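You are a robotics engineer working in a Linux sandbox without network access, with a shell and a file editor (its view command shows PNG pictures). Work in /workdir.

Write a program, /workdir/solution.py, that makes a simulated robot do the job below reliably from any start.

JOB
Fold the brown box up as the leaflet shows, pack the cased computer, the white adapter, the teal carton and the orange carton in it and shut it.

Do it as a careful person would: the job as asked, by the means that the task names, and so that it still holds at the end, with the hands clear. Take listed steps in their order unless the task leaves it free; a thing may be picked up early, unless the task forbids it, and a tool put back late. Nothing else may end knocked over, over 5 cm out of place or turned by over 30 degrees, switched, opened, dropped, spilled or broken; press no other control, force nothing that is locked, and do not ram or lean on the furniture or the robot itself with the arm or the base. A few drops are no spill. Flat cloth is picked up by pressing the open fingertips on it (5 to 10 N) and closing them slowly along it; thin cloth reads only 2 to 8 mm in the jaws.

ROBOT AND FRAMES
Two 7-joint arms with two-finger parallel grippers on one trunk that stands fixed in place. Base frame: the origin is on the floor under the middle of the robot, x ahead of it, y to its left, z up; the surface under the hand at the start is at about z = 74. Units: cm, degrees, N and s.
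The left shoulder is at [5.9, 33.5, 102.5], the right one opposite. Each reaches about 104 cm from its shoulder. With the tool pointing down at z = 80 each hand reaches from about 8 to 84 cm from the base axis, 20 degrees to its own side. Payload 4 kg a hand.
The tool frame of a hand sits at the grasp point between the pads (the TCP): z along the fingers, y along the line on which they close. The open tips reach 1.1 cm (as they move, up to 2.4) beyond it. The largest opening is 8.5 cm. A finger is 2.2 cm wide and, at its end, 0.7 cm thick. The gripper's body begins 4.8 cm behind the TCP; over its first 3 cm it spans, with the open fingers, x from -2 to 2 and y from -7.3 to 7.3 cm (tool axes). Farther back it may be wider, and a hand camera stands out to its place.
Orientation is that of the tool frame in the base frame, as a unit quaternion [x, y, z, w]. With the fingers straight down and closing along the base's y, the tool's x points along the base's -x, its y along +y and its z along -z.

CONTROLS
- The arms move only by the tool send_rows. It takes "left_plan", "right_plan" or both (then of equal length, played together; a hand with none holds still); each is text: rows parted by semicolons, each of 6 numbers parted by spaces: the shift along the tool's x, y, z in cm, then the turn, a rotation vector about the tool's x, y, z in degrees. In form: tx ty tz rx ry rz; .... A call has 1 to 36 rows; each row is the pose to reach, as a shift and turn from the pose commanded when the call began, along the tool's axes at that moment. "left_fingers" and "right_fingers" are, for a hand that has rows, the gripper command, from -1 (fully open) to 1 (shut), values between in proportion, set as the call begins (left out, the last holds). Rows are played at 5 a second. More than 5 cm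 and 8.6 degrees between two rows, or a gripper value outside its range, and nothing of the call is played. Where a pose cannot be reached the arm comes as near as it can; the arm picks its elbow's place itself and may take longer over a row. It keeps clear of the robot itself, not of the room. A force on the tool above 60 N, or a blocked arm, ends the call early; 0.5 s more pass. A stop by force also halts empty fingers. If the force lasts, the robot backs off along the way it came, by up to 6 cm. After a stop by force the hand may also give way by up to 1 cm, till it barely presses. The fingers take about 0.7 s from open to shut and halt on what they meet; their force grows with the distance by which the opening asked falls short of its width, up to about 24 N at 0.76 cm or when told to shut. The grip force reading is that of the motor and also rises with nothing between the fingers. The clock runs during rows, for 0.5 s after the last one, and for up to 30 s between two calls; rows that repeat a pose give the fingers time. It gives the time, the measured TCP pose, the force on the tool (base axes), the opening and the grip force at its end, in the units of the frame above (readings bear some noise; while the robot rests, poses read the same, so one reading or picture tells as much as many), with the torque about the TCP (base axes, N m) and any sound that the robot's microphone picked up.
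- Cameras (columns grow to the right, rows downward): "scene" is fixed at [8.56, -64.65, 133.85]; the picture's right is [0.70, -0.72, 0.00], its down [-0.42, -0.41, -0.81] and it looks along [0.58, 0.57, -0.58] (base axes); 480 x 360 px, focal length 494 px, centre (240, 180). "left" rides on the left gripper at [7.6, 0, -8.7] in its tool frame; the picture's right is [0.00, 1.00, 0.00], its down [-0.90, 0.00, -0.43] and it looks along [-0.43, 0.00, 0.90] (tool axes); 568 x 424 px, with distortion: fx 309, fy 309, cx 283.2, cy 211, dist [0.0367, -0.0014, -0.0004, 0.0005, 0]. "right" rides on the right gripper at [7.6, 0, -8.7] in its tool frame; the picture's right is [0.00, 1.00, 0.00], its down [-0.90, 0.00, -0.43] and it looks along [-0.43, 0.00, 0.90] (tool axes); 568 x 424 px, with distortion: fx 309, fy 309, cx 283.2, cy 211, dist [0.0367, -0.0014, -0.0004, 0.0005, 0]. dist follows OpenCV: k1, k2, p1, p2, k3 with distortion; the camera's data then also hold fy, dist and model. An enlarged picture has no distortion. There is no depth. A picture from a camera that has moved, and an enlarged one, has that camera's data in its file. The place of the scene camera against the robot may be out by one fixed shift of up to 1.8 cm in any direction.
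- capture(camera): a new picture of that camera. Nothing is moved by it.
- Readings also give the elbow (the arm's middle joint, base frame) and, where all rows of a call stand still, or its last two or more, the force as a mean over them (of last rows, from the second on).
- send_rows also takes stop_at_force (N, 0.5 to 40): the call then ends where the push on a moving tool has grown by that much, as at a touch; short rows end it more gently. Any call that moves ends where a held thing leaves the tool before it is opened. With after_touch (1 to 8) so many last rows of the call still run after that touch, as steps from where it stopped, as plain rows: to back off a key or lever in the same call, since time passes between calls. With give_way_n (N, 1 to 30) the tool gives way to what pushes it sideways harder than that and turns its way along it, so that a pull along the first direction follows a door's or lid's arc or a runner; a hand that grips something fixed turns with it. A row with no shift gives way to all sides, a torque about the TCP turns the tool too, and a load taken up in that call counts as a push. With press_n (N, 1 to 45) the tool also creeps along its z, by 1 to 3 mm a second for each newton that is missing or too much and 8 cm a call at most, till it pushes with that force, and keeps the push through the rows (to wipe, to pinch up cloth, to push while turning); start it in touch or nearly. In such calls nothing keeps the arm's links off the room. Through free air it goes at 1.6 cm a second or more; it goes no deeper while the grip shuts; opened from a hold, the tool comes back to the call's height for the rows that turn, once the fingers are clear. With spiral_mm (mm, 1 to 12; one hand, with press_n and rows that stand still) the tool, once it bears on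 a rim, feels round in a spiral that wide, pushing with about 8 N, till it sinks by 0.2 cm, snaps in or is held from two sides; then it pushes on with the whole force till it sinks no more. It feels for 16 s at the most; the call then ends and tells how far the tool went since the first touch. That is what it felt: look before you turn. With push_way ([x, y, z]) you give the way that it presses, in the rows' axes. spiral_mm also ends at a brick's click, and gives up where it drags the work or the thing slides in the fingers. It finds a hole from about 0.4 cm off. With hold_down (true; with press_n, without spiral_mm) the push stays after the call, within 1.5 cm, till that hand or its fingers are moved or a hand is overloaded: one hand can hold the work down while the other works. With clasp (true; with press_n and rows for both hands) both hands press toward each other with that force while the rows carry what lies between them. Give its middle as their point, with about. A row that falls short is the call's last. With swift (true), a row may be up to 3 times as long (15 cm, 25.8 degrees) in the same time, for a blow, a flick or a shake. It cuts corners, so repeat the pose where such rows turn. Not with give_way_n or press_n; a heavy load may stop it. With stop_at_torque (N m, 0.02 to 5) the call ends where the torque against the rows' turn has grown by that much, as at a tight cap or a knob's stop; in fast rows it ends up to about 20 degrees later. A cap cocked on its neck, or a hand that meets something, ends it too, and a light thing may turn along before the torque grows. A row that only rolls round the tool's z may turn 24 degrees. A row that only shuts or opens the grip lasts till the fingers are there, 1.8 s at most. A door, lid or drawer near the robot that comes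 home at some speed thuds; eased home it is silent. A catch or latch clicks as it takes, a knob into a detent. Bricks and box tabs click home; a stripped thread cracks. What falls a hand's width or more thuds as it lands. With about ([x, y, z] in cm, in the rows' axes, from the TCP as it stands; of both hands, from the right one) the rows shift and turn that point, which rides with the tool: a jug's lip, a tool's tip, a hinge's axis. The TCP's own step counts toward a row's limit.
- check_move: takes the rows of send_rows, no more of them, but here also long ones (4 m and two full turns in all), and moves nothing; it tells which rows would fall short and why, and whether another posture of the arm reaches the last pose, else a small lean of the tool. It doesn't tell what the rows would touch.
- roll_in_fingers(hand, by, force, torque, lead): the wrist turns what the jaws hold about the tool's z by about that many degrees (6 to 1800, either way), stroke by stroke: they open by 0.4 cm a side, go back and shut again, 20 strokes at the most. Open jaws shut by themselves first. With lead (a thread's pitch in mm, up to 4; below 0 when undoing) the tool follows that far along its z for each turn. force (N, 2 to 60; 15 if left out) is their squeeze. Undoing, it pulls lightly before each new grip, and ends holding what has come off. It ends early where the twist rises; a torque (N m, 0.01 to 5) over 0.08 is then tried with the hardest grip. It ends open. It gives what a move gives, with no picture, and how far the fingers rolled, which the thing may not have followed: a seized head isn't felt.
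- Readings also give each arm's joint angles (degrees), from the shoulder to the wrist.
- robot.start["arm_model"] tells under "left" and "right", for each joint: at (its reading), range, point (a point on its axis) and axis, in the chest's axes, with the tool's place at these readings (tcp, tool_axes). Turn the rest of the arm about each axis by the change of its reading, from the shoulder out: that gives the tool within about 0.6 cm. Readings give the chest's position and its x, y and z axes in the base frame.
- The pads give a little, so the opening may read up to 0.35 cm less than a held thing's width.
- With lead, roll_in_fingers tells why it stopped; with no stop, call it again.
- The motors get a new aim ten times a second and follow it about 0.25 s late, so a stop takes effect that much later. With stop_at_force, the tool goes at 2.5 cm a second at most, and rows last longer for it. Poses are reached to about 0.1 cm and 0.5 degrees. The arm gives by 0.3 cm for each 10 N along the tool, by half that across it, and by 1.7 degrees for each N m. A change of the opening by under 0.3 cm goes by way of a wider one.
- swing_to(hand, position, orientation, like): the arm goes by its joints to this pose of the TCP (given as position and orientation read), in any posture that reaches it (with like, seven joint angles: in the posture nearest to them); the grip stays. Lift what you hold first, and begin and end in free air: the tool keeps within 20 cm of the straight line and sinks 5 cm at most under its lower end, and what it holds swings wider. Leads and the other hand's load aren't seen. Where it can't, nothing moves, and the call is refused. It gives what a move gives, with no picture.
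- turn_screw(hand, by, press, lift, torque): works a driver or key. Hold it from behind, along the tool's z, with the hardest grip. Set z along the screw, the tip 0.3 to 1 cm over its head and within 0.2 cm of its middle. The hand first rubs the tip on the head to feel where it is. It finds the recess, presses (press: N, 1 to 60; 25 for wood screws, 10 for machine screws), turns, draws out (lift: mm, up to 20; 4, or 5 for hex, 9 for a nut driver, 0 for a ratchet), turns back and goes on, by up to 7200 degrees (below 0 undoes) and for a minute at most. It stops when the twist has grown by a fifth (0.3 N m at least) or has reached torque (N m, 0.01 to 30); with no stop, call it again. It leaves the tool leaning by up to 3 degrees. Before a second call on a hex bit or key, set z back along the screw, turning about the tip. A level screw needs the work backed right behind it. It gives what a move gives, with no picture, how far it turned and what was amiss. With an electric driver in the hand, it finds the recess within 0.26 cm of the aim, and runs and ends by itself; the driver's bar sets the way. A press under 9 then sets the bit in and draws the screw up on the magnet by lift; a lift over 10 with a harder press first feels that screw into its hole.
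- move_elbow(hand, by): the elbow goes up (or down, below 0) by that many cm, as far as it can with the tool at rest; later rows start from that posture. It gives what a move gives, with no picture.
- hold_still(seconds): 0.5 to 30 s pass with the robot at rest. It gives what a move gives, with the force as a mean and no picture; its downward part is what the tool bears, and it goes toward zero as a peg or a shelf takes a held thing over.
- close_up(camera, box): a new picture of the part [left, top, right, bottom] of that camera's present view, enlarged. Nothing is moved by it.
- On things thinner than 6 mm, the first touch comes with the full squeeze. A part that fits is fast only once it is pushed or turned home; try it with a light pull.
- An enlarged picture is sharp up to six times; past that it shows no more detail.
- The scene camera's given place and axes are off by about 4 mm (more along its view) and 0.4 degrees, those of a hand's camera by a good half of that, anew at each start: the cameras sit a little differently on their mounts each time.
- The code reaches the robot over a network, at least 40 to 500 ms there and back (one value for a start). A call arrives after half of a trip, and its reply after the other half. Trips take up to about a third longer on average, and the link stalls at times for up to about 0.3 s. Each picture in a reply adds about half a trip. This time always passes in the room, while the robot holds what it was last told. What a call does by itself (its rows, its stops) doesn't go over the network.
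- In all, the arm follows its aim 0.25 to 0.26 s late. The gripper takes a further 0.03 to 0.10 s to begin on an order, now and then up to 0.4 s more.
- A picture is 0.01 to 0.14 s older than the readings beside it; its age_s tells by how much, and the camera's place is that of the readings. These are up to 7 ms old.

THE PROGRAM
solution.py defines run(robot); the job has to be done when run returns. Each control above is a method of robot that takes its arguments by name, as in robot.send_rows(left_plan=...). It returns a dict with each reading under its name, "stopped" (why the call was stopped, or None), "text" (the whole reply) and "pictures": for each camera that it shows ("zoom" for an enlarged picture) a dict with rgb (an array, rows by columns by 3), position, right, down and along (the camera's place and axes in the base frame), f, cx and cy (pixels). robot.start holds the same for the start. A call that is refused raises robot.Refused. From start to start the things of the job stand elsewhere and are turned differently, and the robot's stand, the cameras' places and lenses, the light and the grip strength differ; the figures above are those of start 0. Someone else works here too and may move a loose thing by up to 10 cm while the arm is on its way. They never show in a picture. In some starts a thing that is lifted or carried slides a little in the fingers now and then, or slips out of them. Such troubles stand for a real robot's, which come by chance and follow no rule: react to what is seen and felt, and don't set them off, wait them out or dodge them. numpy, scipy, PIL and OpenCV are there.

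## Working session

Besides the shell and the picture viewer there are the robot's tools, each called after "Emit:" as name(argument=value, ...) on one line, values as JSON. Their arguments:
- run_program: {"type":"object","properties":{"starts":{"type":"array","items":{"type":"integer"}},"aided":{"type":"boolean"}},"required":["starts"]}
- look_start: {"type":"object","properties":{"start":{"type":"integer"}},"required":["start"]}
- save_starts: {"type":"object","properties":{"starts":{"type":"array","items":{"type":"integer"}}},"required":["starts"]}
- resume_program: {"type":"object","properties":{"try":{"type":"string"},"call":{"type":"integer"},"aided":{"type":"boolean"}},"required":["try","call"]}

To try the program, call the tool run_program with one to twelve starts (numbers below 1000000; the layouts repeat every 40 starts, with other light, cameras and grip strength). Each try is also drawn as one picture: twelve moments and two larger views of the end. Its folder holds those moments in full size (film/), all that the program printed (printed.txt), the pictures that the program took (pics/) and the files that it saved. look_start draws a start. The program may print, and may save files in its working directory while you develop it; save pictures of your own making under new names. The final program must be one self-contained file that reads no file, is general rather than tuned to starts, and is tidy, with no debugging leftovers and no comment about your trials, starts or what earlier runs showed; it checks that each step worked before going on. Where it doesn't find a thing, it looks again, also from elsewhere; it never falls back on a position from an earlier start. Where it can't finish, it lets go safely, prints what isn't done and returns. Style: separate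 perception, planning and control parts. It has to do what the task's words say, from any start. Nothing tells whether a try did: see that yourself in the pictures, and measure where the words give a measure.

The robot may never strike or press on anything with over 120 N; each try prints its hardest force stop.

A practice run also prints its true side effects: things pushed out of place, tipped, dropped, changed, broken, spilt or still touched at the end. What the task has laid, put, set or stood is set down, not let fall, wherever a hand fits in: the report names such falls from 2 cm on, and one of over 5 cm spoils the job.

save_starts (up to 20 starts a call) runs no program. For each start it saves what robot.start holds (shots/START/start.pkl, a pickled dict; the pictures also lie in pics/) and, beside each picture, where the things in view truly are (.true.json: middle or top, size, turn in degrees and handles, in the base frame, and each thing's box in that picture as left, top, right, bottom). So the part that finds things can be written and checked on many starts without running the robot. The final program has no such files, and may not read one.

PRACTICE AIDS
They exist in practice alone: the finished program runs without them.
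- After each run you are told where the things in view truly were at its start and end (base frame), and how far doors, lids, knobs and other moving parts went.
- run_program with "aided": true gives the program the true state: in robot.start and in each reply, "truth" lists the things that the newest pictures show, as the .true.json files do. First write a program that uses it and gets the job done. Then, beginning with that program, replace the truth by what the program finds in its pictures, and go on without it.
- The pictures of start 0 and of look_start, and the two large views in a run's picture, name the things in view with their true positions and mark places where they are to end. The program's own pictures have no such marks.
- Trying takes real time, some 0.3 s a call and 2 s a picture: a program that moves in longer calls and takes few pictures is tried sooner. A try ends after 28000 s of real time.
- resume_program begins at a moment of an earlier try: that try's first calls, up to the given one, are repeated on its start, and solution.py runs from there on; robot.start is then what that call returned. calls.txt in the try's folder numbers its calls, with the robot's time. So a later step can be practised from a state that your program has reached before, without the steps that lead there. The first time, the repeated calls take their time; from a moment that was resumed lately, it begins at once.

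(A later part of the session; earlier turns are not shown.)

View /tmp/m.png

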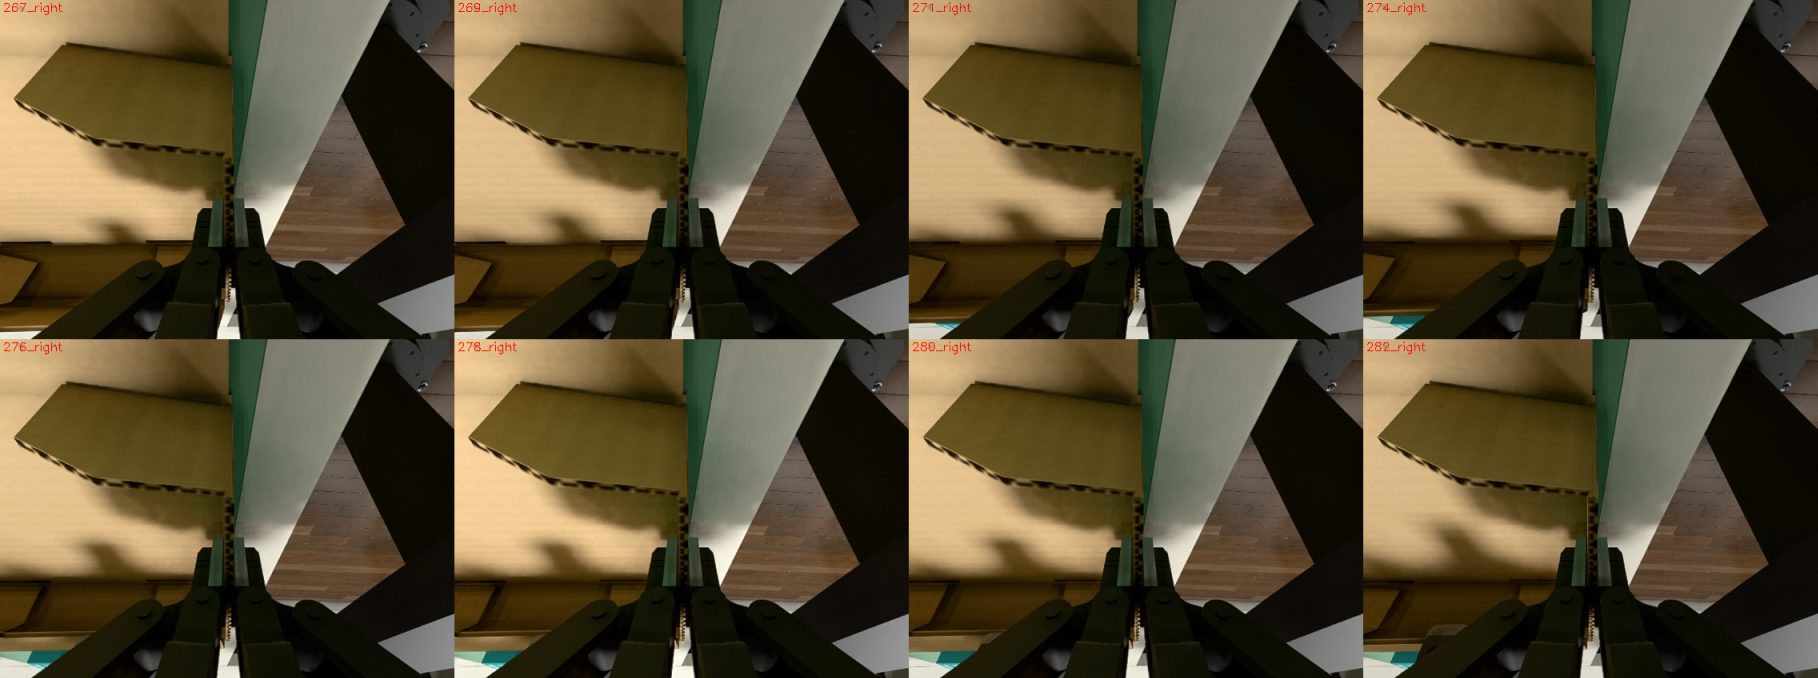

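```bash
cd /workdir && wc -l src/*.py && cat src/a_base.py && cat mk.py
```

```text
  170 src/a_base.py
  294 src/b_see.py
  177 src/c_plan.py
  144 src/d_ctl.py
  682 src/e_job.py
   86 src/z_dbg.py
 1553 total
"""Fold the brown box from its flat blank, pack four things into it and shut it.

Units are cm, degrees, N and s.  A pose is a pair (TCP position, 3 x 3 tool axes).
The box frame has its origin under the middle of the box's floor, with y toward the
lid, z up and x along the hinge of the lid (toward the robot, once the blank is lined up).
"""
from collections import namedtuple

import cv2
import numpy as np
from scipy.optimize import least_squares
from scipy.spatial.transform import Rotation

# ======================================================================================
# Geometry: the robot, the box and the things to pack
# ======================================================================================

X, Y, UP = np.eye(3)
TABLE = 74.0
HANDS = ('left', 'right')
SHOULDER = {'left': np.array([5.9, 33.5, 102.5]), 'right': np.array([5.9, -33.5, 102.5])}
POSTURE = {'left': [-8, 21, -27, 90, 10, 71, -21], 'right': [-6, 34, -43, 82, 23, 73, -39]}
REACH = 70.3                         # from the shoulder to the wrist, with some bend left
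WRIST = np.array([0, 0, -31.07])     # this and the next two are in the tool frame
CAMERA = np.array([7.6, 0, -8.7])
TIP = np.array([0, 0, 2.33])         # the end of the shut fingers
OPEN = 8.5

CARD = 0.27                          # thickness of the card
HALF_X, HALF_Y = 9.65, 7.4           # from the middle of the floor to its creases
WALL = 4.11                          # height of the walls, crease to crease
LID, LID_HALF_X = 13.8, 9.2
WING, FLAP = 3.25, 3.27

# spot: the thing's place in the box; across: the size that is gripped when it goes in;
# heading: where the hand's camera then points; colour: ranges of (light, red, blue).
Item = namedtuple('Item', 'name size spot across heading colour')
ITEMS = (
    Item('cased computer', (8.4, 5.4, 2.7), (-3.6, -1.8), 1, 180,
         ((0.0, 0.55), (-0.06, 0.08), (-0.25, 0.04))),
    Item('white adapter', (6.2, 4.0, 2.5), (4.7, -2.3), 1, 180,
         ((0.6, 3.0), (-0.035, 0.05), (-0.04, 0.03))),
    Item('teal carton', (7.4, 3.8, 2.4), (4.1, 3.6), 1, 180,
         ((0.2, 1.5), (-0.5, -0.11), (-0.02, 0.1))),
    Item('orange carton', (4.6, 4.0, 2.2), (-4.0, 3.5), 0, -90,
         ((0.3, 1.6), (0.115, 0.5), (-0.3, -0.06))),
)


class Trouble(Exception):
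    """A step did not work."""


def sind(angle):
    return np.sin(np.radians(angle))


def cosd(angle):
    return np.cos(np.radians(angle))


def wrap(angle, period=360):
    return (angle + period / 2) % period - period / 2


def bearing(vector):
    return np.degrees(np.arctan2(vector[1], vector[0]))


def level(heading):
    return np.array([cosd(heading), sind(heading), 0.0])


def turn(axis, angle):
    return Rotation.from_rotvec(np.asarray(axis, float) * np.radians(angle)).as_matrix()


def tilt(lean, toward):
    """The turn that leans a hand's wrist over by `lean`, toward a heading."""
    return turn(np.cross(UP, level(toward)), lean)


def hand_axes(heading, lean=0, toward=0):
    """Tool axes with the fingers down and the camera on the side `heading`, then leaned."""
    x = level(heading)
    return tilt(lean, toward) @ np.stack([x, np.cross(x, UP), -UP], 1)


def blend(a, b, share):
    step = Rotation.from_matrix(a[1].T @ b[1]).as_rotvec() * share
    return a[0] + (b[0] - a[0]) * share, a[1] @ Rotation.from_rotvec(step).as_matrix()


def raised(pose, height):
    return pose[0] + UP * height, pose[1]


class Frame:
    """An upright frame that lies on the table."""

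    def __init__(self, x, y, yaw):
        self.state = np.array([x, y, yaw], float)
        self.origin = np.array([x, y, TABLE])
        self.yaw = yaw
        self.axes = turn(UP, yaw)

    def world(self, points):
        return self.origin + np.asarray(points, float) @ self.axes.T

    def local(self, points):
        return (np.asarray(points, float) - self.origin) @ self.axes

    def pose(self, point, axes, part=TIP):
        """The pose that has the tool's point `part` at `point`; all given in this frame."""
        axes = self.axes @ axes
        return self.world(point) - axes @ part, axes

    def offset_to(self, other):
        step = other.state - self.state
        return np.array([step[0], step[1], wrap(step[2])])

    def moved(self, step):
        return Frame(*(self.state + step))


def slab(outline, low=0.0, high=CARD):
    """The corners of a convex solid with upright sides."""
    return np.array([(x, y, z) for z in (low, high) for x, y in outline], float)


def block(half_x, y0, y1, low=0.0, high=CARD):
    return slab([(-half_x, y0), (half_x, y0), (half_x, y1), (-half_x, y1)], low, high)


def both_sides(solid):
    return [solid, solid * (-1, 1, 1)]


def cuboid(size):
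    return block(size[0] / 2, -size[1] / 2, size[1] / 2, 0, size[2])


SIDES = (both_sides(slab([(9.65, -7.1), (13.77, -7.1), (13.77, 7.06), (9.65, 7.06)]))
         + both_sides(slab([(9.95, -7.1), (13.6, -7.1), (13.6, -10.4), (12.6, -12.45), (9.95, -12.45)]))
         + both_sides(slab([(9.95, 7.06), (13.55, 7.06), (13.55, 9.95), (12.6, 11.9), (9.95, 11.9)])))
FRONT = ([block(9.8, -11.51, -7.4), slab([(9.35, -11.51), (9.15, -16.2), (-9.15, -16.2), (-9.35, -11.51)])]
         + both_sides(slab([(3.6, -16.2), (7.1, -16.2), (7.1, -16.5), (3.6, -16.5)])))
BACK = [block(9.8, 7.4, 11.51), block(9.3, 11.51, 25.31)]
WINGS = both_sides(slab([(9.3, 12.0), (10.4, 12.65), (11.5, 13.8), (12.2, 15.0), (12.5, 15.8),
                         (12.5, 23.4), (9.3, 24.62)]))
LID_FLAP = [slab([(8.7, 25.31), (7.57, 28.58), (-7.57, 28.58), (-8.7, 25.31)])]
FLOOR = [block(9.65, -7.4, 7.4)]
TRAY = [block(9.8, -7.55, 7.3, 0, 4.25)]

# What the box looks like at each stage: `solids` have edges in known places, while
# `unsure` are spaces somewhere within which sprung-back flaps may stand.
Shape = namedtuple('Shape', 'solids unsure')
LOOSE_SIDES = both_sides(slab([(5, -12.6), (12, -12.6), (12, 12), (5, 12)], 0, 4.3))
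LOOSE_EARS = [block(9.8, 5, 9, 0, 4.3)]
LOOSE_WINGS = both_sides(slab([(8, 12), (10.5, 12), (10.5, 24.7), (8, 24.7)], 0, 3.5))
LOOSE_FLAP = [block(8.7, 25.3, 28.2, 0, 3.3)]
FLAT = Shape(FLOOR + SIDES + FRONT + BACK + WINGS + LID_FLAP, [])
SIDES_UP = Shape(FLOOR + FRONT + BACK + WINGS + LID_FLAP, LOOSE_SIDES)
FRONT_UP = Shape(BACK + WINGS + LID_FLAP, [block(11, -16.5, 9, 0, 4.3), block(9.8, -15, -5, 0, 9)])
TRAY_MADE = Shape(TRAY + BACK + WINGS + LID_FLAP, LOOSE_EARS)
FLAP_UP = Shape(TRAY + BACK + WINGS, LOOSE_EARS + LOOSE_FLAP)
ONE_WING_UP = Shape(TRAY + BACK + WINGS[:1], LOOSE_EARS + LOOSE_FLAP + LOOSE_WINGS[1:])
WINGS_UP = Shape(TRAY + BACK, LOOSE_EARS + LOOSE_FLAP + LOOSE_WINGS)
LID_UP = Shape(TRAY, [block(10.3, 5, 27, 0, 9)])
SHUT = Shape([block(9.8, -7.55, 7.55, 0, 4.3)], [])
"""mk.py final | mk.py dev [LAST] | mk.py resume RUN FIRST [LAST]"""
import os,sys,glob,py_compile
a=sys.argv[1:]; s=''.join(open(f).read() for f in sorted(glob.glob('/workdir/src/[a-e]_*.py')))
if a[0]!='final':
    res,first,last='','line_up','shut'
    if a[0]=='dev' and a[1:]: last=a[1]
    if a[0]=='resume':
        first=a[2]; last=a[3] if a[3:] else last
        n,res=open(glob.glob(f'/workdir/runs/{a[1]}/**/state_{first}.txt',recursive=True)[0]).read().split(); print('call',n)
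    s+=f'\nRESUME,FIRST,LAST={res!r},{first!r},{last!r}\nSNAP={dict(x.split(":") for x in os.environ.get("SNAP","").split())}\n'+open('/workdir/src/z_dbg.py').read()
open('/workdir/solution.py','w').write(s); py_compile.compile('/workdir/solution.py',doraise=True); exec(s,{'__name__':'x'}); print(len(s.split('\n')),'lines')
```

```bash
cd /workdir && cat src/e_job.py
```

```text
# ======================================================================================
# The job, step by step
# ======================================================================================

class Flap:
    """A flap that lies flat, as one pad of the open right or left hand works on it.

    Its places are (outward from the crease, up, along the crease), for the end of that pad.
    """

    def __init__(self, job, hand, crease, outward, length, axes):
        self.rig, self.box, self.hand = job.rig, job.box, hand
        self.crease, self.outward = np.array(crease, float), outward
        self.length, self.axes = length, axes

    def part(self):
        return pad_edge(self.axes, self.outward, OPEN)

    def at(self, out, up, along=0.0):
        point = self.crease + self.outward * out + UP * (up + dip(self.axes)) + np.cross(UP, self.outward) * along
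        return self.box.pose(point, self.axes, self.part())

    def go(self, places, **options):
        """Move through these places; gives the force on the hand in the box frame."""
        self.rig.move(self.hand, [self.at(*place) for place in places], OPEN, **options)
        return self.rig.force(self.hand) @ self.box.axes

    def catch(self, force, curve, sink=0.1):
        """Press the pad on the cut edge and bend the flap up along `curve`. True if it came along."""
        edge, out = self.length, self.length - force / 15
        self.rig.approach(self.hand, [self.at(edge + 0.9, 3), self.at(edge + 0.9, 1.2)], OPEN)
        felt = self.go([(edge + 0.9, 0.6), (edge + 0.9, 0.2), (edge + 0.8, -sink), (edge + 0.1, -sink),
                        ((edge + out) / 2, -sink), (out, -sink)], rest=0.4)
        for _ in range(4):
            push = felt @ self.outward - 0.5 * max(felt[2], 0)
            if push > 0.85 * force:
                break
            out -= min((force - push) / 12, 0.8)
            felt = self.go([(out, -sink)], rest=0.4)
        met = (self.box.local(self.rig.point(self.hand, self.part())) - self.crease) @ self.outward
        self.crease += self.outward * np.clip(met + 0.1 - edge, -1.0, 0.6)
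        return self.go([(place - 0.1 - (met - out), up) for place, up in curve]) @ self.outward > 2

    def fold_over(self, force, angle, radius, dwell, along):
        """Bend the flap up till a finger gets under it, then hold it well past upright, for it to set."""
        edge = self.length
        curve = [(edge * cosd(a), edge * sind(a)) for a in range(3, 34, 3)]
        self.go([(edge + 0.9, 7)])
        for _ in range(6):
            caught = self.catch(force, curve)
            self.go([curve[-1], (edge + 0.9, curve[-1][1])])
            if caught:
                break
        else:
            return False
        self.go([(edge + 0.9, 0.3), (edge + 0.5, 0.1)]
                + [(edge * cosd(a) - 0.45, max(0.1, edge * sind(a) - 1.0)) for a in (10, 20, 28, 36, 44, 52, 60)])
        over = [(*flap_arc(radius, a), along * min(1, (a - 60) / 40)) for a in [*range(70, angle, 10), angle]]
        held = np.linalg.norm(self.go(over, rest=0.4)) > 2
        if held:
            self.go(over[-1:], rest=dwell)
        self.go([(*flap_arc(radius + 0.2, a), along) for a in (125, 100)] + [(1, edge + 0.5, along), (1.5, 8, along)])
        return held


def patch(xs, ys, zs):
    return np.array([(x, y, z) for x in xs for y in ys for z in zs], float)


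class Job:
    def __init__(self, robot):
        self.rig = Rig(robot)
        self.mat = None
        self.box = None
        self.shape = FLAT
        self.places = {}             # where each thing was last seen
        self.carrier = None          # the hand that has a thing in it

    # ---- looking ---------------------------------------------------------------------

    def overview(self, first=False):
        """Find the mat and the blank from high up; gives the views that show them."""
        rig = self.rig
        for x, y in ((42, -5), (50, -5), (44, 8), (48, -9)):
            poses = {hand: camera_at(ROOM, (x, y + offset, 52), hand_axes(0, 35, 180))
                     for hand, offset in (('left', 17), ('right', -17))}
            if first:
                for hand in HANDS:
                    rig.swing(hand, poses[hand])
            rig.play({hand: [poses[hand]] * 3 for hand in HANDS}, dict.fromkeys(HANDS, 0))
            views = [rig.look(hand) for hand in HANDS]
            self.mat = self.mat or find_mat(views)
            rough = search_box(views, FLAT)
            self.box = rough and fit_box(views, rough, FLAT)
            if self.mat and self.box:
                return views
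        raise Trouble('the blank was not found')

    def view_box(self, y, x=2, opening=0):
        """A view straight down from the right hand's camera, which stands over this point of the box."""
        self.rig.move('right', camera_at(self.box, (x, y, 31), hand_axes(180, 25, 0)), opening, rest=0.4)
        return self.rig.look('right')

    def measure(self, y, shape=None, opening=0):
        """Look where the box is now; gives the view."""
        self.shape = shape or self.shape
        for x, further in ((2, 0), (6, 3), (-1, 6)):
            view = self.view_box(y + further, x, opening)
            box = fit_box([view], self.box, self.shape)
            if box is None:
                rough = search_box([view], self.shape)
                box = rough and fit_box([view], rough, self.shape)
            if box:
                self.box = box
                return view
        raise Trouble('the box was lost from sight')

    def survey(self, items):
        """Find these things on the table with the left hand's camera; gives those not found."""
        mat, best = self.mat, dict.fromkeys(items, Sighting(None, 0.0))
        for x, y in ((4, 16), (13, 8), (-2, 24)):
            eye = (mat.near + x, max(mat.left - y, 0), 48)
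            self.rig.move('left', camera_at(ROOM, eye, hand_axes(0, 35, 180)), OPEN, rest=0.4)
            view = self.rig.look('left')
            for item in items:
                if best[item].score < 0.58:
                    seen = find_item(view, item, (mat.near - 3, mat.far + 10),
                                     (self.box.origin[1] - 10, mat.left + 3))
                    best[item] = max(best[item], seen, key=lambda sighting: sighting.score)
            if min(sighting.score for sighting in best.values()) >= 0.58:
                break
        self.places.update({item: best[item].frame for item in items if best[item].score > 0.35})
        return [item for item in items if best[item].score <= 0.35]

    def find_near(self, view, item, point, radius, floor):
        seen = find_item(view, item, point[0] + np.array([-radius, radius]),
                         point[1] + np.array([-radius, radius]), floor)
        return seen.frame if seen.score > 0.35 else None

    # ---- the blank -------------------------------------------------------------------

    def line_up(self):
        """Drag the blank, under a fingertip of each hand, to where it is folded."""
        self.overview(first=True)
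        self.survey(ITEMS)
        goal = folding_place(self.mat, self.places)
        spots = {'left': (0, -8), 'right': (0, 14)}
        axes = {'left': hand_axes(0, 20, 120), 'right': hand_axes(0, 8, 220)}

        def finger(hand, frame, height):
            return ROOM.pose(resting(frame.world((*spots[hand], CARD + height)) - ROOM.origin, axes[hand]), axes[hand])

        for _ in range(8):
            stroke = drag_stroke(self.box, goal)
            path = ([(self.box, height) for height in (6, 2, 1, 0.2, -0.2)] + [(frame, -0.2) for frame in stroke]
                    + [(stroke[-1], height) for height in (-0.2, 0.7, 6)])
            self.rig.play({hand: [finger(hand, *place) for place in path] for hand in HANDS}, dict.fromkeys(HANDS, 0))
            views = self.overview()
            left = self.box.offset_to(goal)
            if np.hypot(*left[:2]) < 1.2 and abs(left[2]) < 3:
                return self.calibrate(views)
        raise Trouble('the blank could not be lined up')

    def calibrate(self, views):
        """Views of the flat blank from several sides tell how the cameras really sit on the hands."""
        views = views + [self.view_box(7, 4)]
        turned = leaned_to_reach(self.box, 'right', (4, 13, 18), hand_axes(90, 8, -90))
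        self.rig.move('right', camera_at(self.box, (4, 21, 30), turned), rest=0.4)
        views.append(self.rig.look('right'))
        self.box = fit_box(views, self.box, FLAT, calibrate=True) or self.box

    def hold(self, x, y, force, top=CARD):
        """The left hand holds the box down at this point, leaning out of the right hand's way."""
        axes = leaned_to_reach(self.box, 'left', (x, y, top), hand_axes(-90, 32, -90))
        self.rig.move('left', self.box.pose((x, y, 10), axes), 0)
        self.rig.press('left', self.box.pose(resting((x, y, top), axes), axes), force)

    def fold_sides(self):
        self.hold(0, -1.5, 27)
        self.measure(9)
        for side in (1, -1):
            for _ in range(3):
                axes = hand_axes(90, 5, 90 - 90 * side)
                self.rig.move('right', self.box.pose((11.5 * side, 6, 8), axes), OPEN)
                flap = Flap(self, 'right', (HALF_X * side, 0.5, 0), X * side, WALL, axes)
                held = flap.fold_over(12, 146, 3.0, 13, 3 * side)
                view = self.measure(9, SIDES_UP)
                if held and card_share(view, self.box, patch([13.3 * side], range(-6, 7), [CARD])) < 0.5:
                    break
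            else:
                raise Trouble('a side would not stay up')
        self.rig.lift('left', 8)

    def fold_ear(self, side, end):
        box = self.box
        axes = leaned_to_reach(box, 'right', (12 * side, 10 * end, 2), hand_axes(90))

        def at(angle, height=2.0):
            return box.pose((*ear_face(side, end, angle), height), axes)

        self.rig.approach('right', at(-20, 6.5), 0)
        self.rig.move('right', [at(angle) for angle in (-20, *range(0, 91, 15), *np.linspace(105, 148, 5))], rest=3)
        self.rig.move('right', [at(123), at(98, 4), at(98, 6.5)])

    def right_side_up(self, side):
        """Push a side upright again, as folding its ears has pulled it outward."""
        axes = leaned_to_reach(self.box, 'right', (12.5 * side, 3, 2.8), hand_axes(90))
        path = [(12.5, 6.5), (12.5, 2.8), (11, 2.8)] + [(10.1, 2.8)] * 5 + [(11, 2.8), (12, 3), (12, 6.5)]
        self.rig.move('right', [self.box.pose((x * side, 3, z), axes) for x, z in path])

    def fold_ears(self):
        self.hold(0, -14, 18)
        self.measure(3)
        for side in (-1, 1):
            ends = (1, -1)
            for _ in range(3):
                for end in ends:
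                    self.fold_ear(side, end)
                self.right_side_up(side)
                view = self.measure(3)
                ends = [end for end in (1, -1) if card_share(view, self.box, patch(
                    [10.1 * side], np.linspace(9.5, 11, 6) * end, (2.2, 2.6, 3.0))) > 0.6]
                if not ends:
                    break
            else:
                raise Trouble('an ear would not stay in')
        self.rig.lift('left', 8)

    def raise_front(self):
        """The left hand gets a finger under the front wall and stands it up against the ears."""
        rig, box = self.rig, self.box
        axes = hand_axes(90, 30, 90)
        rig.move('right', box.pose((0, 2, 10), axes), 0)
        rig.press('right', box.pose(resting((0, 2, CARD), axes), axes), 25)
        for _ in range(3):
            flap = Flap(self, 'left', (0, -HALF_Y, 0), -Y, 8.8, hand_axes(180, 5, -90))
            flap.go([(9.7, 7)])
            flap.catch(9, [(8.78, 0.3), (8.75, 0.7), (8.65, 1.3), (8.45, 2), (8.15, 2.6), (7.75, 3.2),
                           (7.2, 3.8), (6.5, 4.3)], sink=0)
            flap.go([(6.5, 4.3), (9.7, 4.3)])
            flap.axes = hand_axes(180, 27, -90)
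            rig.approach('left', [flap.at(9.7, 3), flap.at(9.7, 2)])
            flap.go([(9.4, 0.3), (8.3, 0.3), (7.9, 1.2), (7.3, 2), (6.4, 2.4), (5.4, 1.5), (4.6, 0.5), (4.2, 0.5)],
                    step=0.6)
            arc = [flap_arc(*place) for place in ((3.9, 20), (3.7, 35), (3.5, 50), (3.4, 65), (3.3, 80), (3.3, 92))]
            held = flap.go(arc, step=0.5, rest=3)[1] < -1.5
            flap.go([(2, 3.6), (5, 4), (9, 6), (9, 10)])
            if held:
                return rig.lift('right', 8)
        raise Trouble('the front wall would not come up')

    def clamp_side(self):
        """The right hand holds the light tray in place by its near side."""
        axes = hand_axes(90, 25, 90)
        self.rig.approach('right', self.box.pose((10.1, -0.5, 7), axes), 3.5)
        self.rig.move('right', [self.box.pose((x, -0.5, 1.3), axes) for x in (10.1, HALF_X)])
        if not 0.1 < self.rig.grip('right', 0) < 0.7:
            raise Trouble('the side of the tray is not between the fingers')
        self.rig.holding.add('right')

    def roll_front(self):
        """Push the inner wall over the ears and down, so that its two creases set."""
        box = self.box
        axes = leaned_to_reach(box, 'left', (0, -4, 2), hand_axes(180), 0)

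        def at(y, z):
            return box.pose((2, y, z + dip(axes)), axes)

        self.rig.approach('left', [at(-16, 11)] * 3 + [at(-16, 5)], 0)
        self.rig.move('left', [at(-11.5, 4.9), at(-9.5, 5.7), at(-8.2, 6.1)], step=1)
        for y, z in ((-7.2, 6.0), (-6.5, 5.6), (-6.1, 5.0), (-6.1, 4.4)):
            self.rig.move('left', at(y, z), step=0.4)
        self.rig.move('left', at(-6.2, 3.8), step=0.4, rest=4)
        for y, z in ((-5.5, 4.3), (-4.6, 4.3), (-4.2, 3.8), (-4.2, 3)):
            self.rig.move('left', at(y, z), step=0.6)
        self.rig.move('left', at(-4.5, 2.3), step=0.6, rest=4)
        self.rig.move('left', [at(-3.7, 3.5), at(-4.1, 5), at(-5.7, 7), at(-9, 9), at(-13, 11)])

    def pinch_front(self):
        """Stand the front wall up with one pad and squeeze the inner wall to it with the other."""
        rig, box = self.rig, self.box

        def at(y, z, lean, opening):
            axes = leaned_to_reach(box, 'left', (0, -7, 2), hand_axes(180, lean, -90), 0)
            return box.pose((1, y, z + dip(axes)), axes, pad_edge(axes, -Y, max(opening, 1)))

        rig.approach('left', [at(-15, 9, 45, 4.5), at(-15, 2.6, 45, 4.5)], 4.5)
        rig.move('left', at(-7.55, 2.5, 45, 4.5), step=1)
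        for opening, z, lean in ((4.5, 2.3, 29), (4.1, 2, 18), (3.6, 1.5, 9), (3.2, 0.6, 0), (2.4, 0.55, 0),
                                 (1.7, 0.55, 0), (1, 0.55, 0), (0, 0.55, 0)):
            rig.move('left', at(-7.55, z, lean, opening), opening, rest=0.2)
        doubled = 0.6 < rig.opening('left') < 1.3
        rig.grip('left', 3)
        rig.grip('left', 5.5)
        rig.lift('left', 9)
        return doubled

    def seat_front(self):
        """Press on top of the doubled wall, which drives its tabs into the slots."""
< truncated lines 302-371 >
... [raised(grasp.pose, 12)] * int(far) + [raised(grasp.pose, height)], OPEN)
            before = self.places[item]
            seen = self.find_near(rig.look(hand), item, before.origin, 12, self.floor_under(item))
            if seen is None:
                return None
            self.places[item] = seen
            change = before.offset_to(seen)
            steady = np.hypot(*change[:2]) < 0.5 and abs(wrap(change[2], 180)) < 7
            if steady and height < 7:
                break
            height = 3.5 if np.hypot(*change[:2]) < 3 else 7.0
        else:
            return None
        pose = (grasp.pose[0] + (*change[:2], 0), turn(UP, wrap(change[2], 180)) @ grasp.pose[1])
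        rig.move(hand, raised(pose, height), grasp.opening, rest=0.2)
        if rig.move(hand, pose, touch=7, rest=0.2) and abs(rig.grip(hand, 0) + 0.15 - grasp.width) < 0.8:
            self.carrier = hand
            return pose
        rig.grip(hand, grasp.opening)
        rig.lift(hand, 10)
        return None

    def set_down(self, hand, pose, carry):
        """Carry the thing over to `pose` and lower it till it stands. False if it met something else."""
        rig = self.rig
        here = rig.aim[hand]
        rig.move(hand, [raised(here, max(0, pose[0][2] + carry - here[0][2])), raised(pose, carry)],
                 rest=0.4, step=2.5, carrying=True)
        rig.trim(hand)
        width = rig.opening(hand)
        if width < 2:
            raise Slipped('the fingers are empty')
        touched = not rig.move(hand, raised(pose, -0.6), touch=4, carrying=True)
        if touched and rig.pose(hand)[0][2] > pose[0][2] + 1.5:
            return False
        rig.grip(hand, min(OPEN, width + 0.9))
        self.carrier = None
        rig.lift(hand, 8)
        return True

    def set_aside(self, hand, item, pose):
        """Stand the thing, which was gripped at `pose`, on the spot that both hands reach."""
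        shift = handover_spot(self.box, self.obstacles(item)) - self.places[item].origin
        target = (pose[0] + shift - UP * self.floor_under(item), pose[1])
        if not self.set_down(hand, target, 5.6 if self.floor_under(item) or hand == 'right' else 4.0):
            raise Trouble(f'there is no room to stand the {item.name}')
        self.places[item] = self.places[item].moved((*shift[:2], 0))

    def into_tray(self, item):
        """One try at taking a thing from where it was last seen to its place in the tray."""
        if not self.fit_for_tray(item):
            hand = 'right' if self.floor_under(item) else 'left'
            self.park('left' if hand == 'right' else 'right')
            pose = self.pick(hand, item, False)
            if pose is None:
                return
            self.set_aside(hand, item, pose)
        self.park('left')
        pose = self.pick('right', item, True)
        if pose is None:
            return
        spot = Frame(*self.box.world((*item.spot, 0))[:2], self.box.yaw)
        target = grasp_pose(spot, CARD, self.box.axes @ hand_axes(item.heading), item.size[item.across])
        if not self.set_down('right', target, 5.4):
            self.set_aside('right', item, pose)

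    def check_tray(self, items):
        """Look into the tray; gives those of the things that are not in their places."""
        self.park('right')
        view = self.measure(2, opening=OPEN)
        amiss = []
        for item in items:
            seen = self.find_near(view, item, self.box.origin, 9, CARD)
            if seen and in_tray(self.box, seen):
                self.places[item] = seen
            if not seen or misplacement(self.box, item, seen) > 1.0:
                amiss.append(item)
        return amiss

    def pack(self):
        self.rig.lift('left', 14)
        self.park('left')
        waiting = self.check_tray(ITEMS)
        for _ in range(4 * len(ITEMS)):
            if not waiting:
                return
            item = waiting[0]
            loose = [thing for thing in waiting if thing not in self.places or not self.floor_under(thing)]
            self.park('right')
            if loose and item in self.survey(loose):
                raise Trouble(f'the {item.name} was not found')
            try:
                self.into_tray(item)
            except Slipped:
                self.rig.grip(self.carrier, OPEN)
                self.carrier = None
            self.park('left')
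            waiting = self.check_tray(ITEMS)
        raise Trouble(f'the {waiting[0].name} could not be packed')

    # ---- the lid ---------------------------------------------------------------------

    def centre_tray(self):
        """The left hand draws the packed tray to the middle by its front wall."""
        rig = self.rig
        goal = closing_place(self.box)
        for _ in range(3):
            self.park('right')
            box = self.box
            axes = leaned_to_reach(box, 'left', (0, -7, 2), hand_axes(180), 0)

            def at(frame, z):
                return frame.pose((1, -7.05, z + dip(axes)), axes)

            rig.approach('left', [at(box, 12), at(box, 6)], 2.5)
            if rig.move('left', at(box, 2.4), touch=6) and 0.6 < rig.grip('left', 0.3) < 1.4:
                self.box = goal
                rig.move('left', [at(box.moved(box.offset_to(goal) * t), 2.4) for t in np.linspace(0, 1, 16)], rest=0.4)
            rig.grip('left', 2.5)
            rig.lift('left', 10)
            rig.move('left', self.box.pose((0, -20, 14), hand_axes(180, 20, -60)))
            self.measure(9)
            if np.hypot(*self.box.offset_to(goal)[:2]) < 2.5:
                return
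        raise Trouble('the tray could not be moved')

    def hold_tray(self):
        """Hold the tray down through the computer, the largest flat place in it."""
        computer = ITEMS[0]
        self.hold(computer.spot[0], computer.spot[1] + 1.0, 18, CARD + computer.size[2])

    def fold_back(self):
        """Raise the back wall by pulling on the lid's flap, then lay the lid down with that flap folded."""
        rig = self.rig
        to_flap = WALL + LID
        self.hold_tray()
        for _ in range(3):
            self.measure(12)
            box = self.box

            def chord(radius, angle, lean, part=TIP):
                point = (0, HALF_Y + radius * cosd(angle), CARD / 2 + radius * sind(angle))
                return box.pose(point, hand_axes(180, lean, 90), part)

            edge = to_flap + FLAP
            flap = Flap(self, 'right', (0, HALF_Y, 0), Y, edge, hand_axes(180, 5, 90))
            flap.go([(edge + 0.9, 7)])
            if flap.catch(5.5, [(edge * cosd(a), edge * sind(a)) for a in range(2, 29, 2)], sink=0):
                under = ((20.7, 29, 14), (20.65, 30, 24), (20.55, 31, 34), (20.4, 33, 44), (19.9, 35, 47), (19.4, 36, 47))
                rig.move('right', [chord(*place, flap.part()) for place in under])
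                rig.move('right', chord(18.3, 46, 40), 5, rest=0.2)
                if 0.1 < rig.grip('right', 0) < 0.7:
                    break
            rig.move('right', [chord(edge + 3, 40, 40), chord(edge + 5, 40, 20)], OPEN)
        else:
            raise Trouble("the lid's flap could not be gripped")
        for radius in np.arange(18.45, 19.4, 0.15):
            rig.move('right', chord(radius, 46, 44), rest=0.4)
            if rig.force('right') @ box.axes @ (0, cosd(46), sind(46)) < -4:
                break
        rig.move('right', [chord(radius, a, 90 - a) for a in range(50, 103, 4)], rest=1)
        grip = radius - to_flap - 0.1
        down = [raised(chord(to_flap + 0.1, a, 0), grip) for a in (*range(96, 29, -4), *range(28, 0, -3))]
        rig.move('right', down)
        if not 0.1 < rig.opening('right') < 0.7:
            raise Trouble("the lid's flap slipped out of the fingers")
        rig.lift('left', 10)
        self.hold(0, 15, 27)
        rig.grip('right', 5)
        rig.lift('right', 8)

    def fold_wings(self):
        self.measure(21, FLAP_UP)
        for side, shape in ((-1, ONE_WING_UP), (1, WINGS_UP)):
            for _ in range(3):
                axes = hand_axes(90, 5, 90 - 90 * side)
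                self.rig.move('right', self.box.pose((11.5 * side, 22, 8), axes), OPEN)
                flap = Flap(self, 'right', (LID_HALF_X * side, 19.5, 0), X * side, WING, axes)
                held = flap.fold_over(15, 174, 2.4, 6, 2.8 * side)
                view = self.measure(21, shape)
                if held and card_share(view, self.box, patch([11.9 * side], range(16, 24), [CARD])) < 0.5:
                    break
            else:
                raise Trouble('a wing would not stay up')

    def raise_lid(self):
        """Swing the lid up by its near wing, which keeps it straight, so that the back wall's crease sets."""
        rig, box = self.rig, self.box
        hinge, axes = np.array([0, HALF_Y, CARD / 2]), hand_axes(-90, 42, 90)

        def at(angle, back=0.0):
            swing = turn(X, angle)
            point = np.array([LID_HALF_X, 18.5, 1.2]) - axes[:, 2] * back
            return box.pose(hinge + swing @ (point - hinge), swing @ axes)

        rig.approach('right', [box.pose((7, 26, 12), hand_axes(180, 20, 90)), at(0, 7)], 3.5)
        rig.move('right', at(0), rest=0.2)
        if not 0.1 < rig.grip('right', 0) < 0.7:
            raise Trouble("the lid's wing is not between the fingers")
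        rig.lift('left', 10)
        self.hold_tray()
        rig.move('right', [at(angle) for angle in np.linspace(0, 88, 22)], rest=5)
        rig.move('right', [at(angle) for angle in range(82, 44, -6)])
        rig.grip('right', 3.5)
        rig.move('right', at(46, 7))
        rig.move('right', [box.pose((17, 17, 20), hand_axes(-120, 10, 90)),
                           box.pose((15, 27, 16), hand_axes(180, 35, 90))], 0)
        rig.lift('left', 10)
        self.shape = LID_UP

    def measure_front(self):
        """Look where the tray is with the left hand's camera, as the lid is in the right one's way."""
        for x, y in ((2, -8), (5, -12), (-1, -10)):
            self.rig.move('left', camera_at(self.box, (x, y, 27), hand_axes(180, 25, 0)), OPEN, rest=0.4)
            box = fit_box([self.rig.look('left')], self.box, LID_UP)
            if box:
                self.box = box
                return
        raise Trouble('the tray was lost from sight')

    def tuck_lid(self):
        """One hand pushes the lid over; the other tucks its flap behind the front wall and presses it home."""
        rig, box = self.rig, self.box
        front = leaned_to_reach(box, 'left', (0, -7, 2), hand_axes(180, 25, -90), 0)
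        stop = leaned_to_reach(box, 'left', (0, -7, 2), hand_axes(180, 45, -90), 0)

        def left(y, z, axes=front):
            return box.pose((0, y, z), axes, tip_edge(axes, Y))

        def right(y, z, lean=40):
            axes = hand_axes(180, lean, 90)
            return box.pose((0, y, z), axes, tip_edge(axes, -Y))

        def behind_lid(angle, radius=8):
            return right(HALF_Y - radius * sind(angle) + 0.15 * cosd(angle),
                         WALL + radius * cosd(angle) + 0.15 * sind(angle), np.interp(angle, (0, 65), (45, 35)))

        def tuck(lid, flap, further):
            y, z = tuck_point(lid, flap)
            return left(y + further, z)

        rig.approach('left', [left(-10, 9, stop), left(-9, 3.3, stop)], 0)
        rig.move('left', left(-7.8, 3.3, stop), rest=0.2)
        rig.approach('right', [box.pose((8, 27, 8), hand_axes(180, 45, 90)), behind_lid(-65, 12)], 0)
        rig.move('right', [behind_lid(-45, 9)] + [behind_lid(a) for a in (-30, 0, 30, 45, 55, 62, 66)],
                 step=1.5, rest=0.2)
        rig.approach('left', [left(-11, 4, stop), left(-11, 10), left(*tuck_point(24, 52, 1.5))])
        rig.move('left', [tuck(24, 52, 0), tuck(22, 60, 0)], step=0.5, rest=0.2)
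        rig.move('right', [right(2, 9), right(8, 7), right(9, 3.2), right(8.2, 3), right(7.55, 3)], step=1.5, rest=0.2)
        for place in ((21, 75, 0.3), (20, 90, 0.55), (18, 103, 0.8), (15, 106, 0.9), (12, 104, 0.9)):
            rig.move('left', tuck(*place), step=0.4)
        rig.move('left', [left(-6.5, 5.1), left(-7.5, 5.3), left(-8, 7)], step=0.6)
        rig.move('left', [left(-7, 10), left(-4.5, 10)])
        rig.move('left', left(-4.5, 5.0), touch=9)
        home = box.local(rig.point('left'))[2] < 5.9
        if home:
            rig.move('left', left(-4.5, 4.5), rest=5)
        rig.move('left', left(-4.5, 9), step=0.6)
        rig.move('right', [right(9, 3), right(14, 4), right(24, 6)], step=2)
        rig.move('left', box.pose((0, -20, 16), front))
        return home

    def lid_is_down(self):
        """Seen from behind, a lid that has sprung up hides the mat beyond the front wall."""
        self.rig.move('right', [self.box.pose((4, 27, 16), hand_axes(150, 30, 90)),
                                camera_at(self.box, (0, 24, 26), hand_axes(90, 15, 90))], rest=3)
        view = self.rig.look('right')
        self.box = fit_box([view], self.box, SHUT) or self.box
        above = card_share(view, self.box, patch((-8, -7, -6, 6, 7, 8), [-6.4], (5.8, 6.1)))
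        top = card_share(view, self.box, patch(range(-8, 9), range(-5, 1), [4.3]))
        return above < 0.3 and top > 0.6

    def shut(self):
        for _ in range(4):
            self.measure_front()
            home = self.tuck_lid()
            if self.lid_is_down() and home:
                return
            self.rig.move('right', self.box.pose((8, 29, 16), hand_axes(180, 35, 90)))
        raise Trouble('the lid would not stay shut')

    def let_go(self):
        """Set down whatever is carried, release the box and take both hands up and away."""
        rig = self.rig
        rig.holding.clear()
        for hand in HANDS:
            try:
                rig.trim(hand)
                if hand == self.carrier:
                    rig.move(hand, raised(rig.aim[hand], TABLE + 1 - rig.point(hand)[2]), touch=4)
                rig.grip(hand, min(OPEN, rig.opening(hand) + 1.5))
                rig.lift(hand, 20)
            except Trouble as trouble:
                print(f'The {hand} hand could not be taken clear: {trouble}')


def run(robot):
    job = Job(robot)
    steps = [('line up the blank', job.line_up), ('fold the sides', job.fold_sides),
             ('fold the ears', job.fold_ears), ('raise the front wall', job.raise_front),
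             ('lock the front wall', job.lock_front), ('pack the four things', job.pack),
             ('move the tray to the middle', job.centre_tray), ('fold the back wall and the flap', job.fold_back),
             ('fold the wings', job.fold_wings), ('raise the lid', job.raise_lid), ('shut the lid', job.shut)]
    for index, (_, step) in enumerate(steps):
        try:
            step()
        except Trouble as trouble:
            print(f'Stopped: {trouble}. Not done: {", ".join(name for name, _ in steps[index:])}.')
            break
    else:
        print('The box is folded, packed and shut.')
    job.let_go()
```

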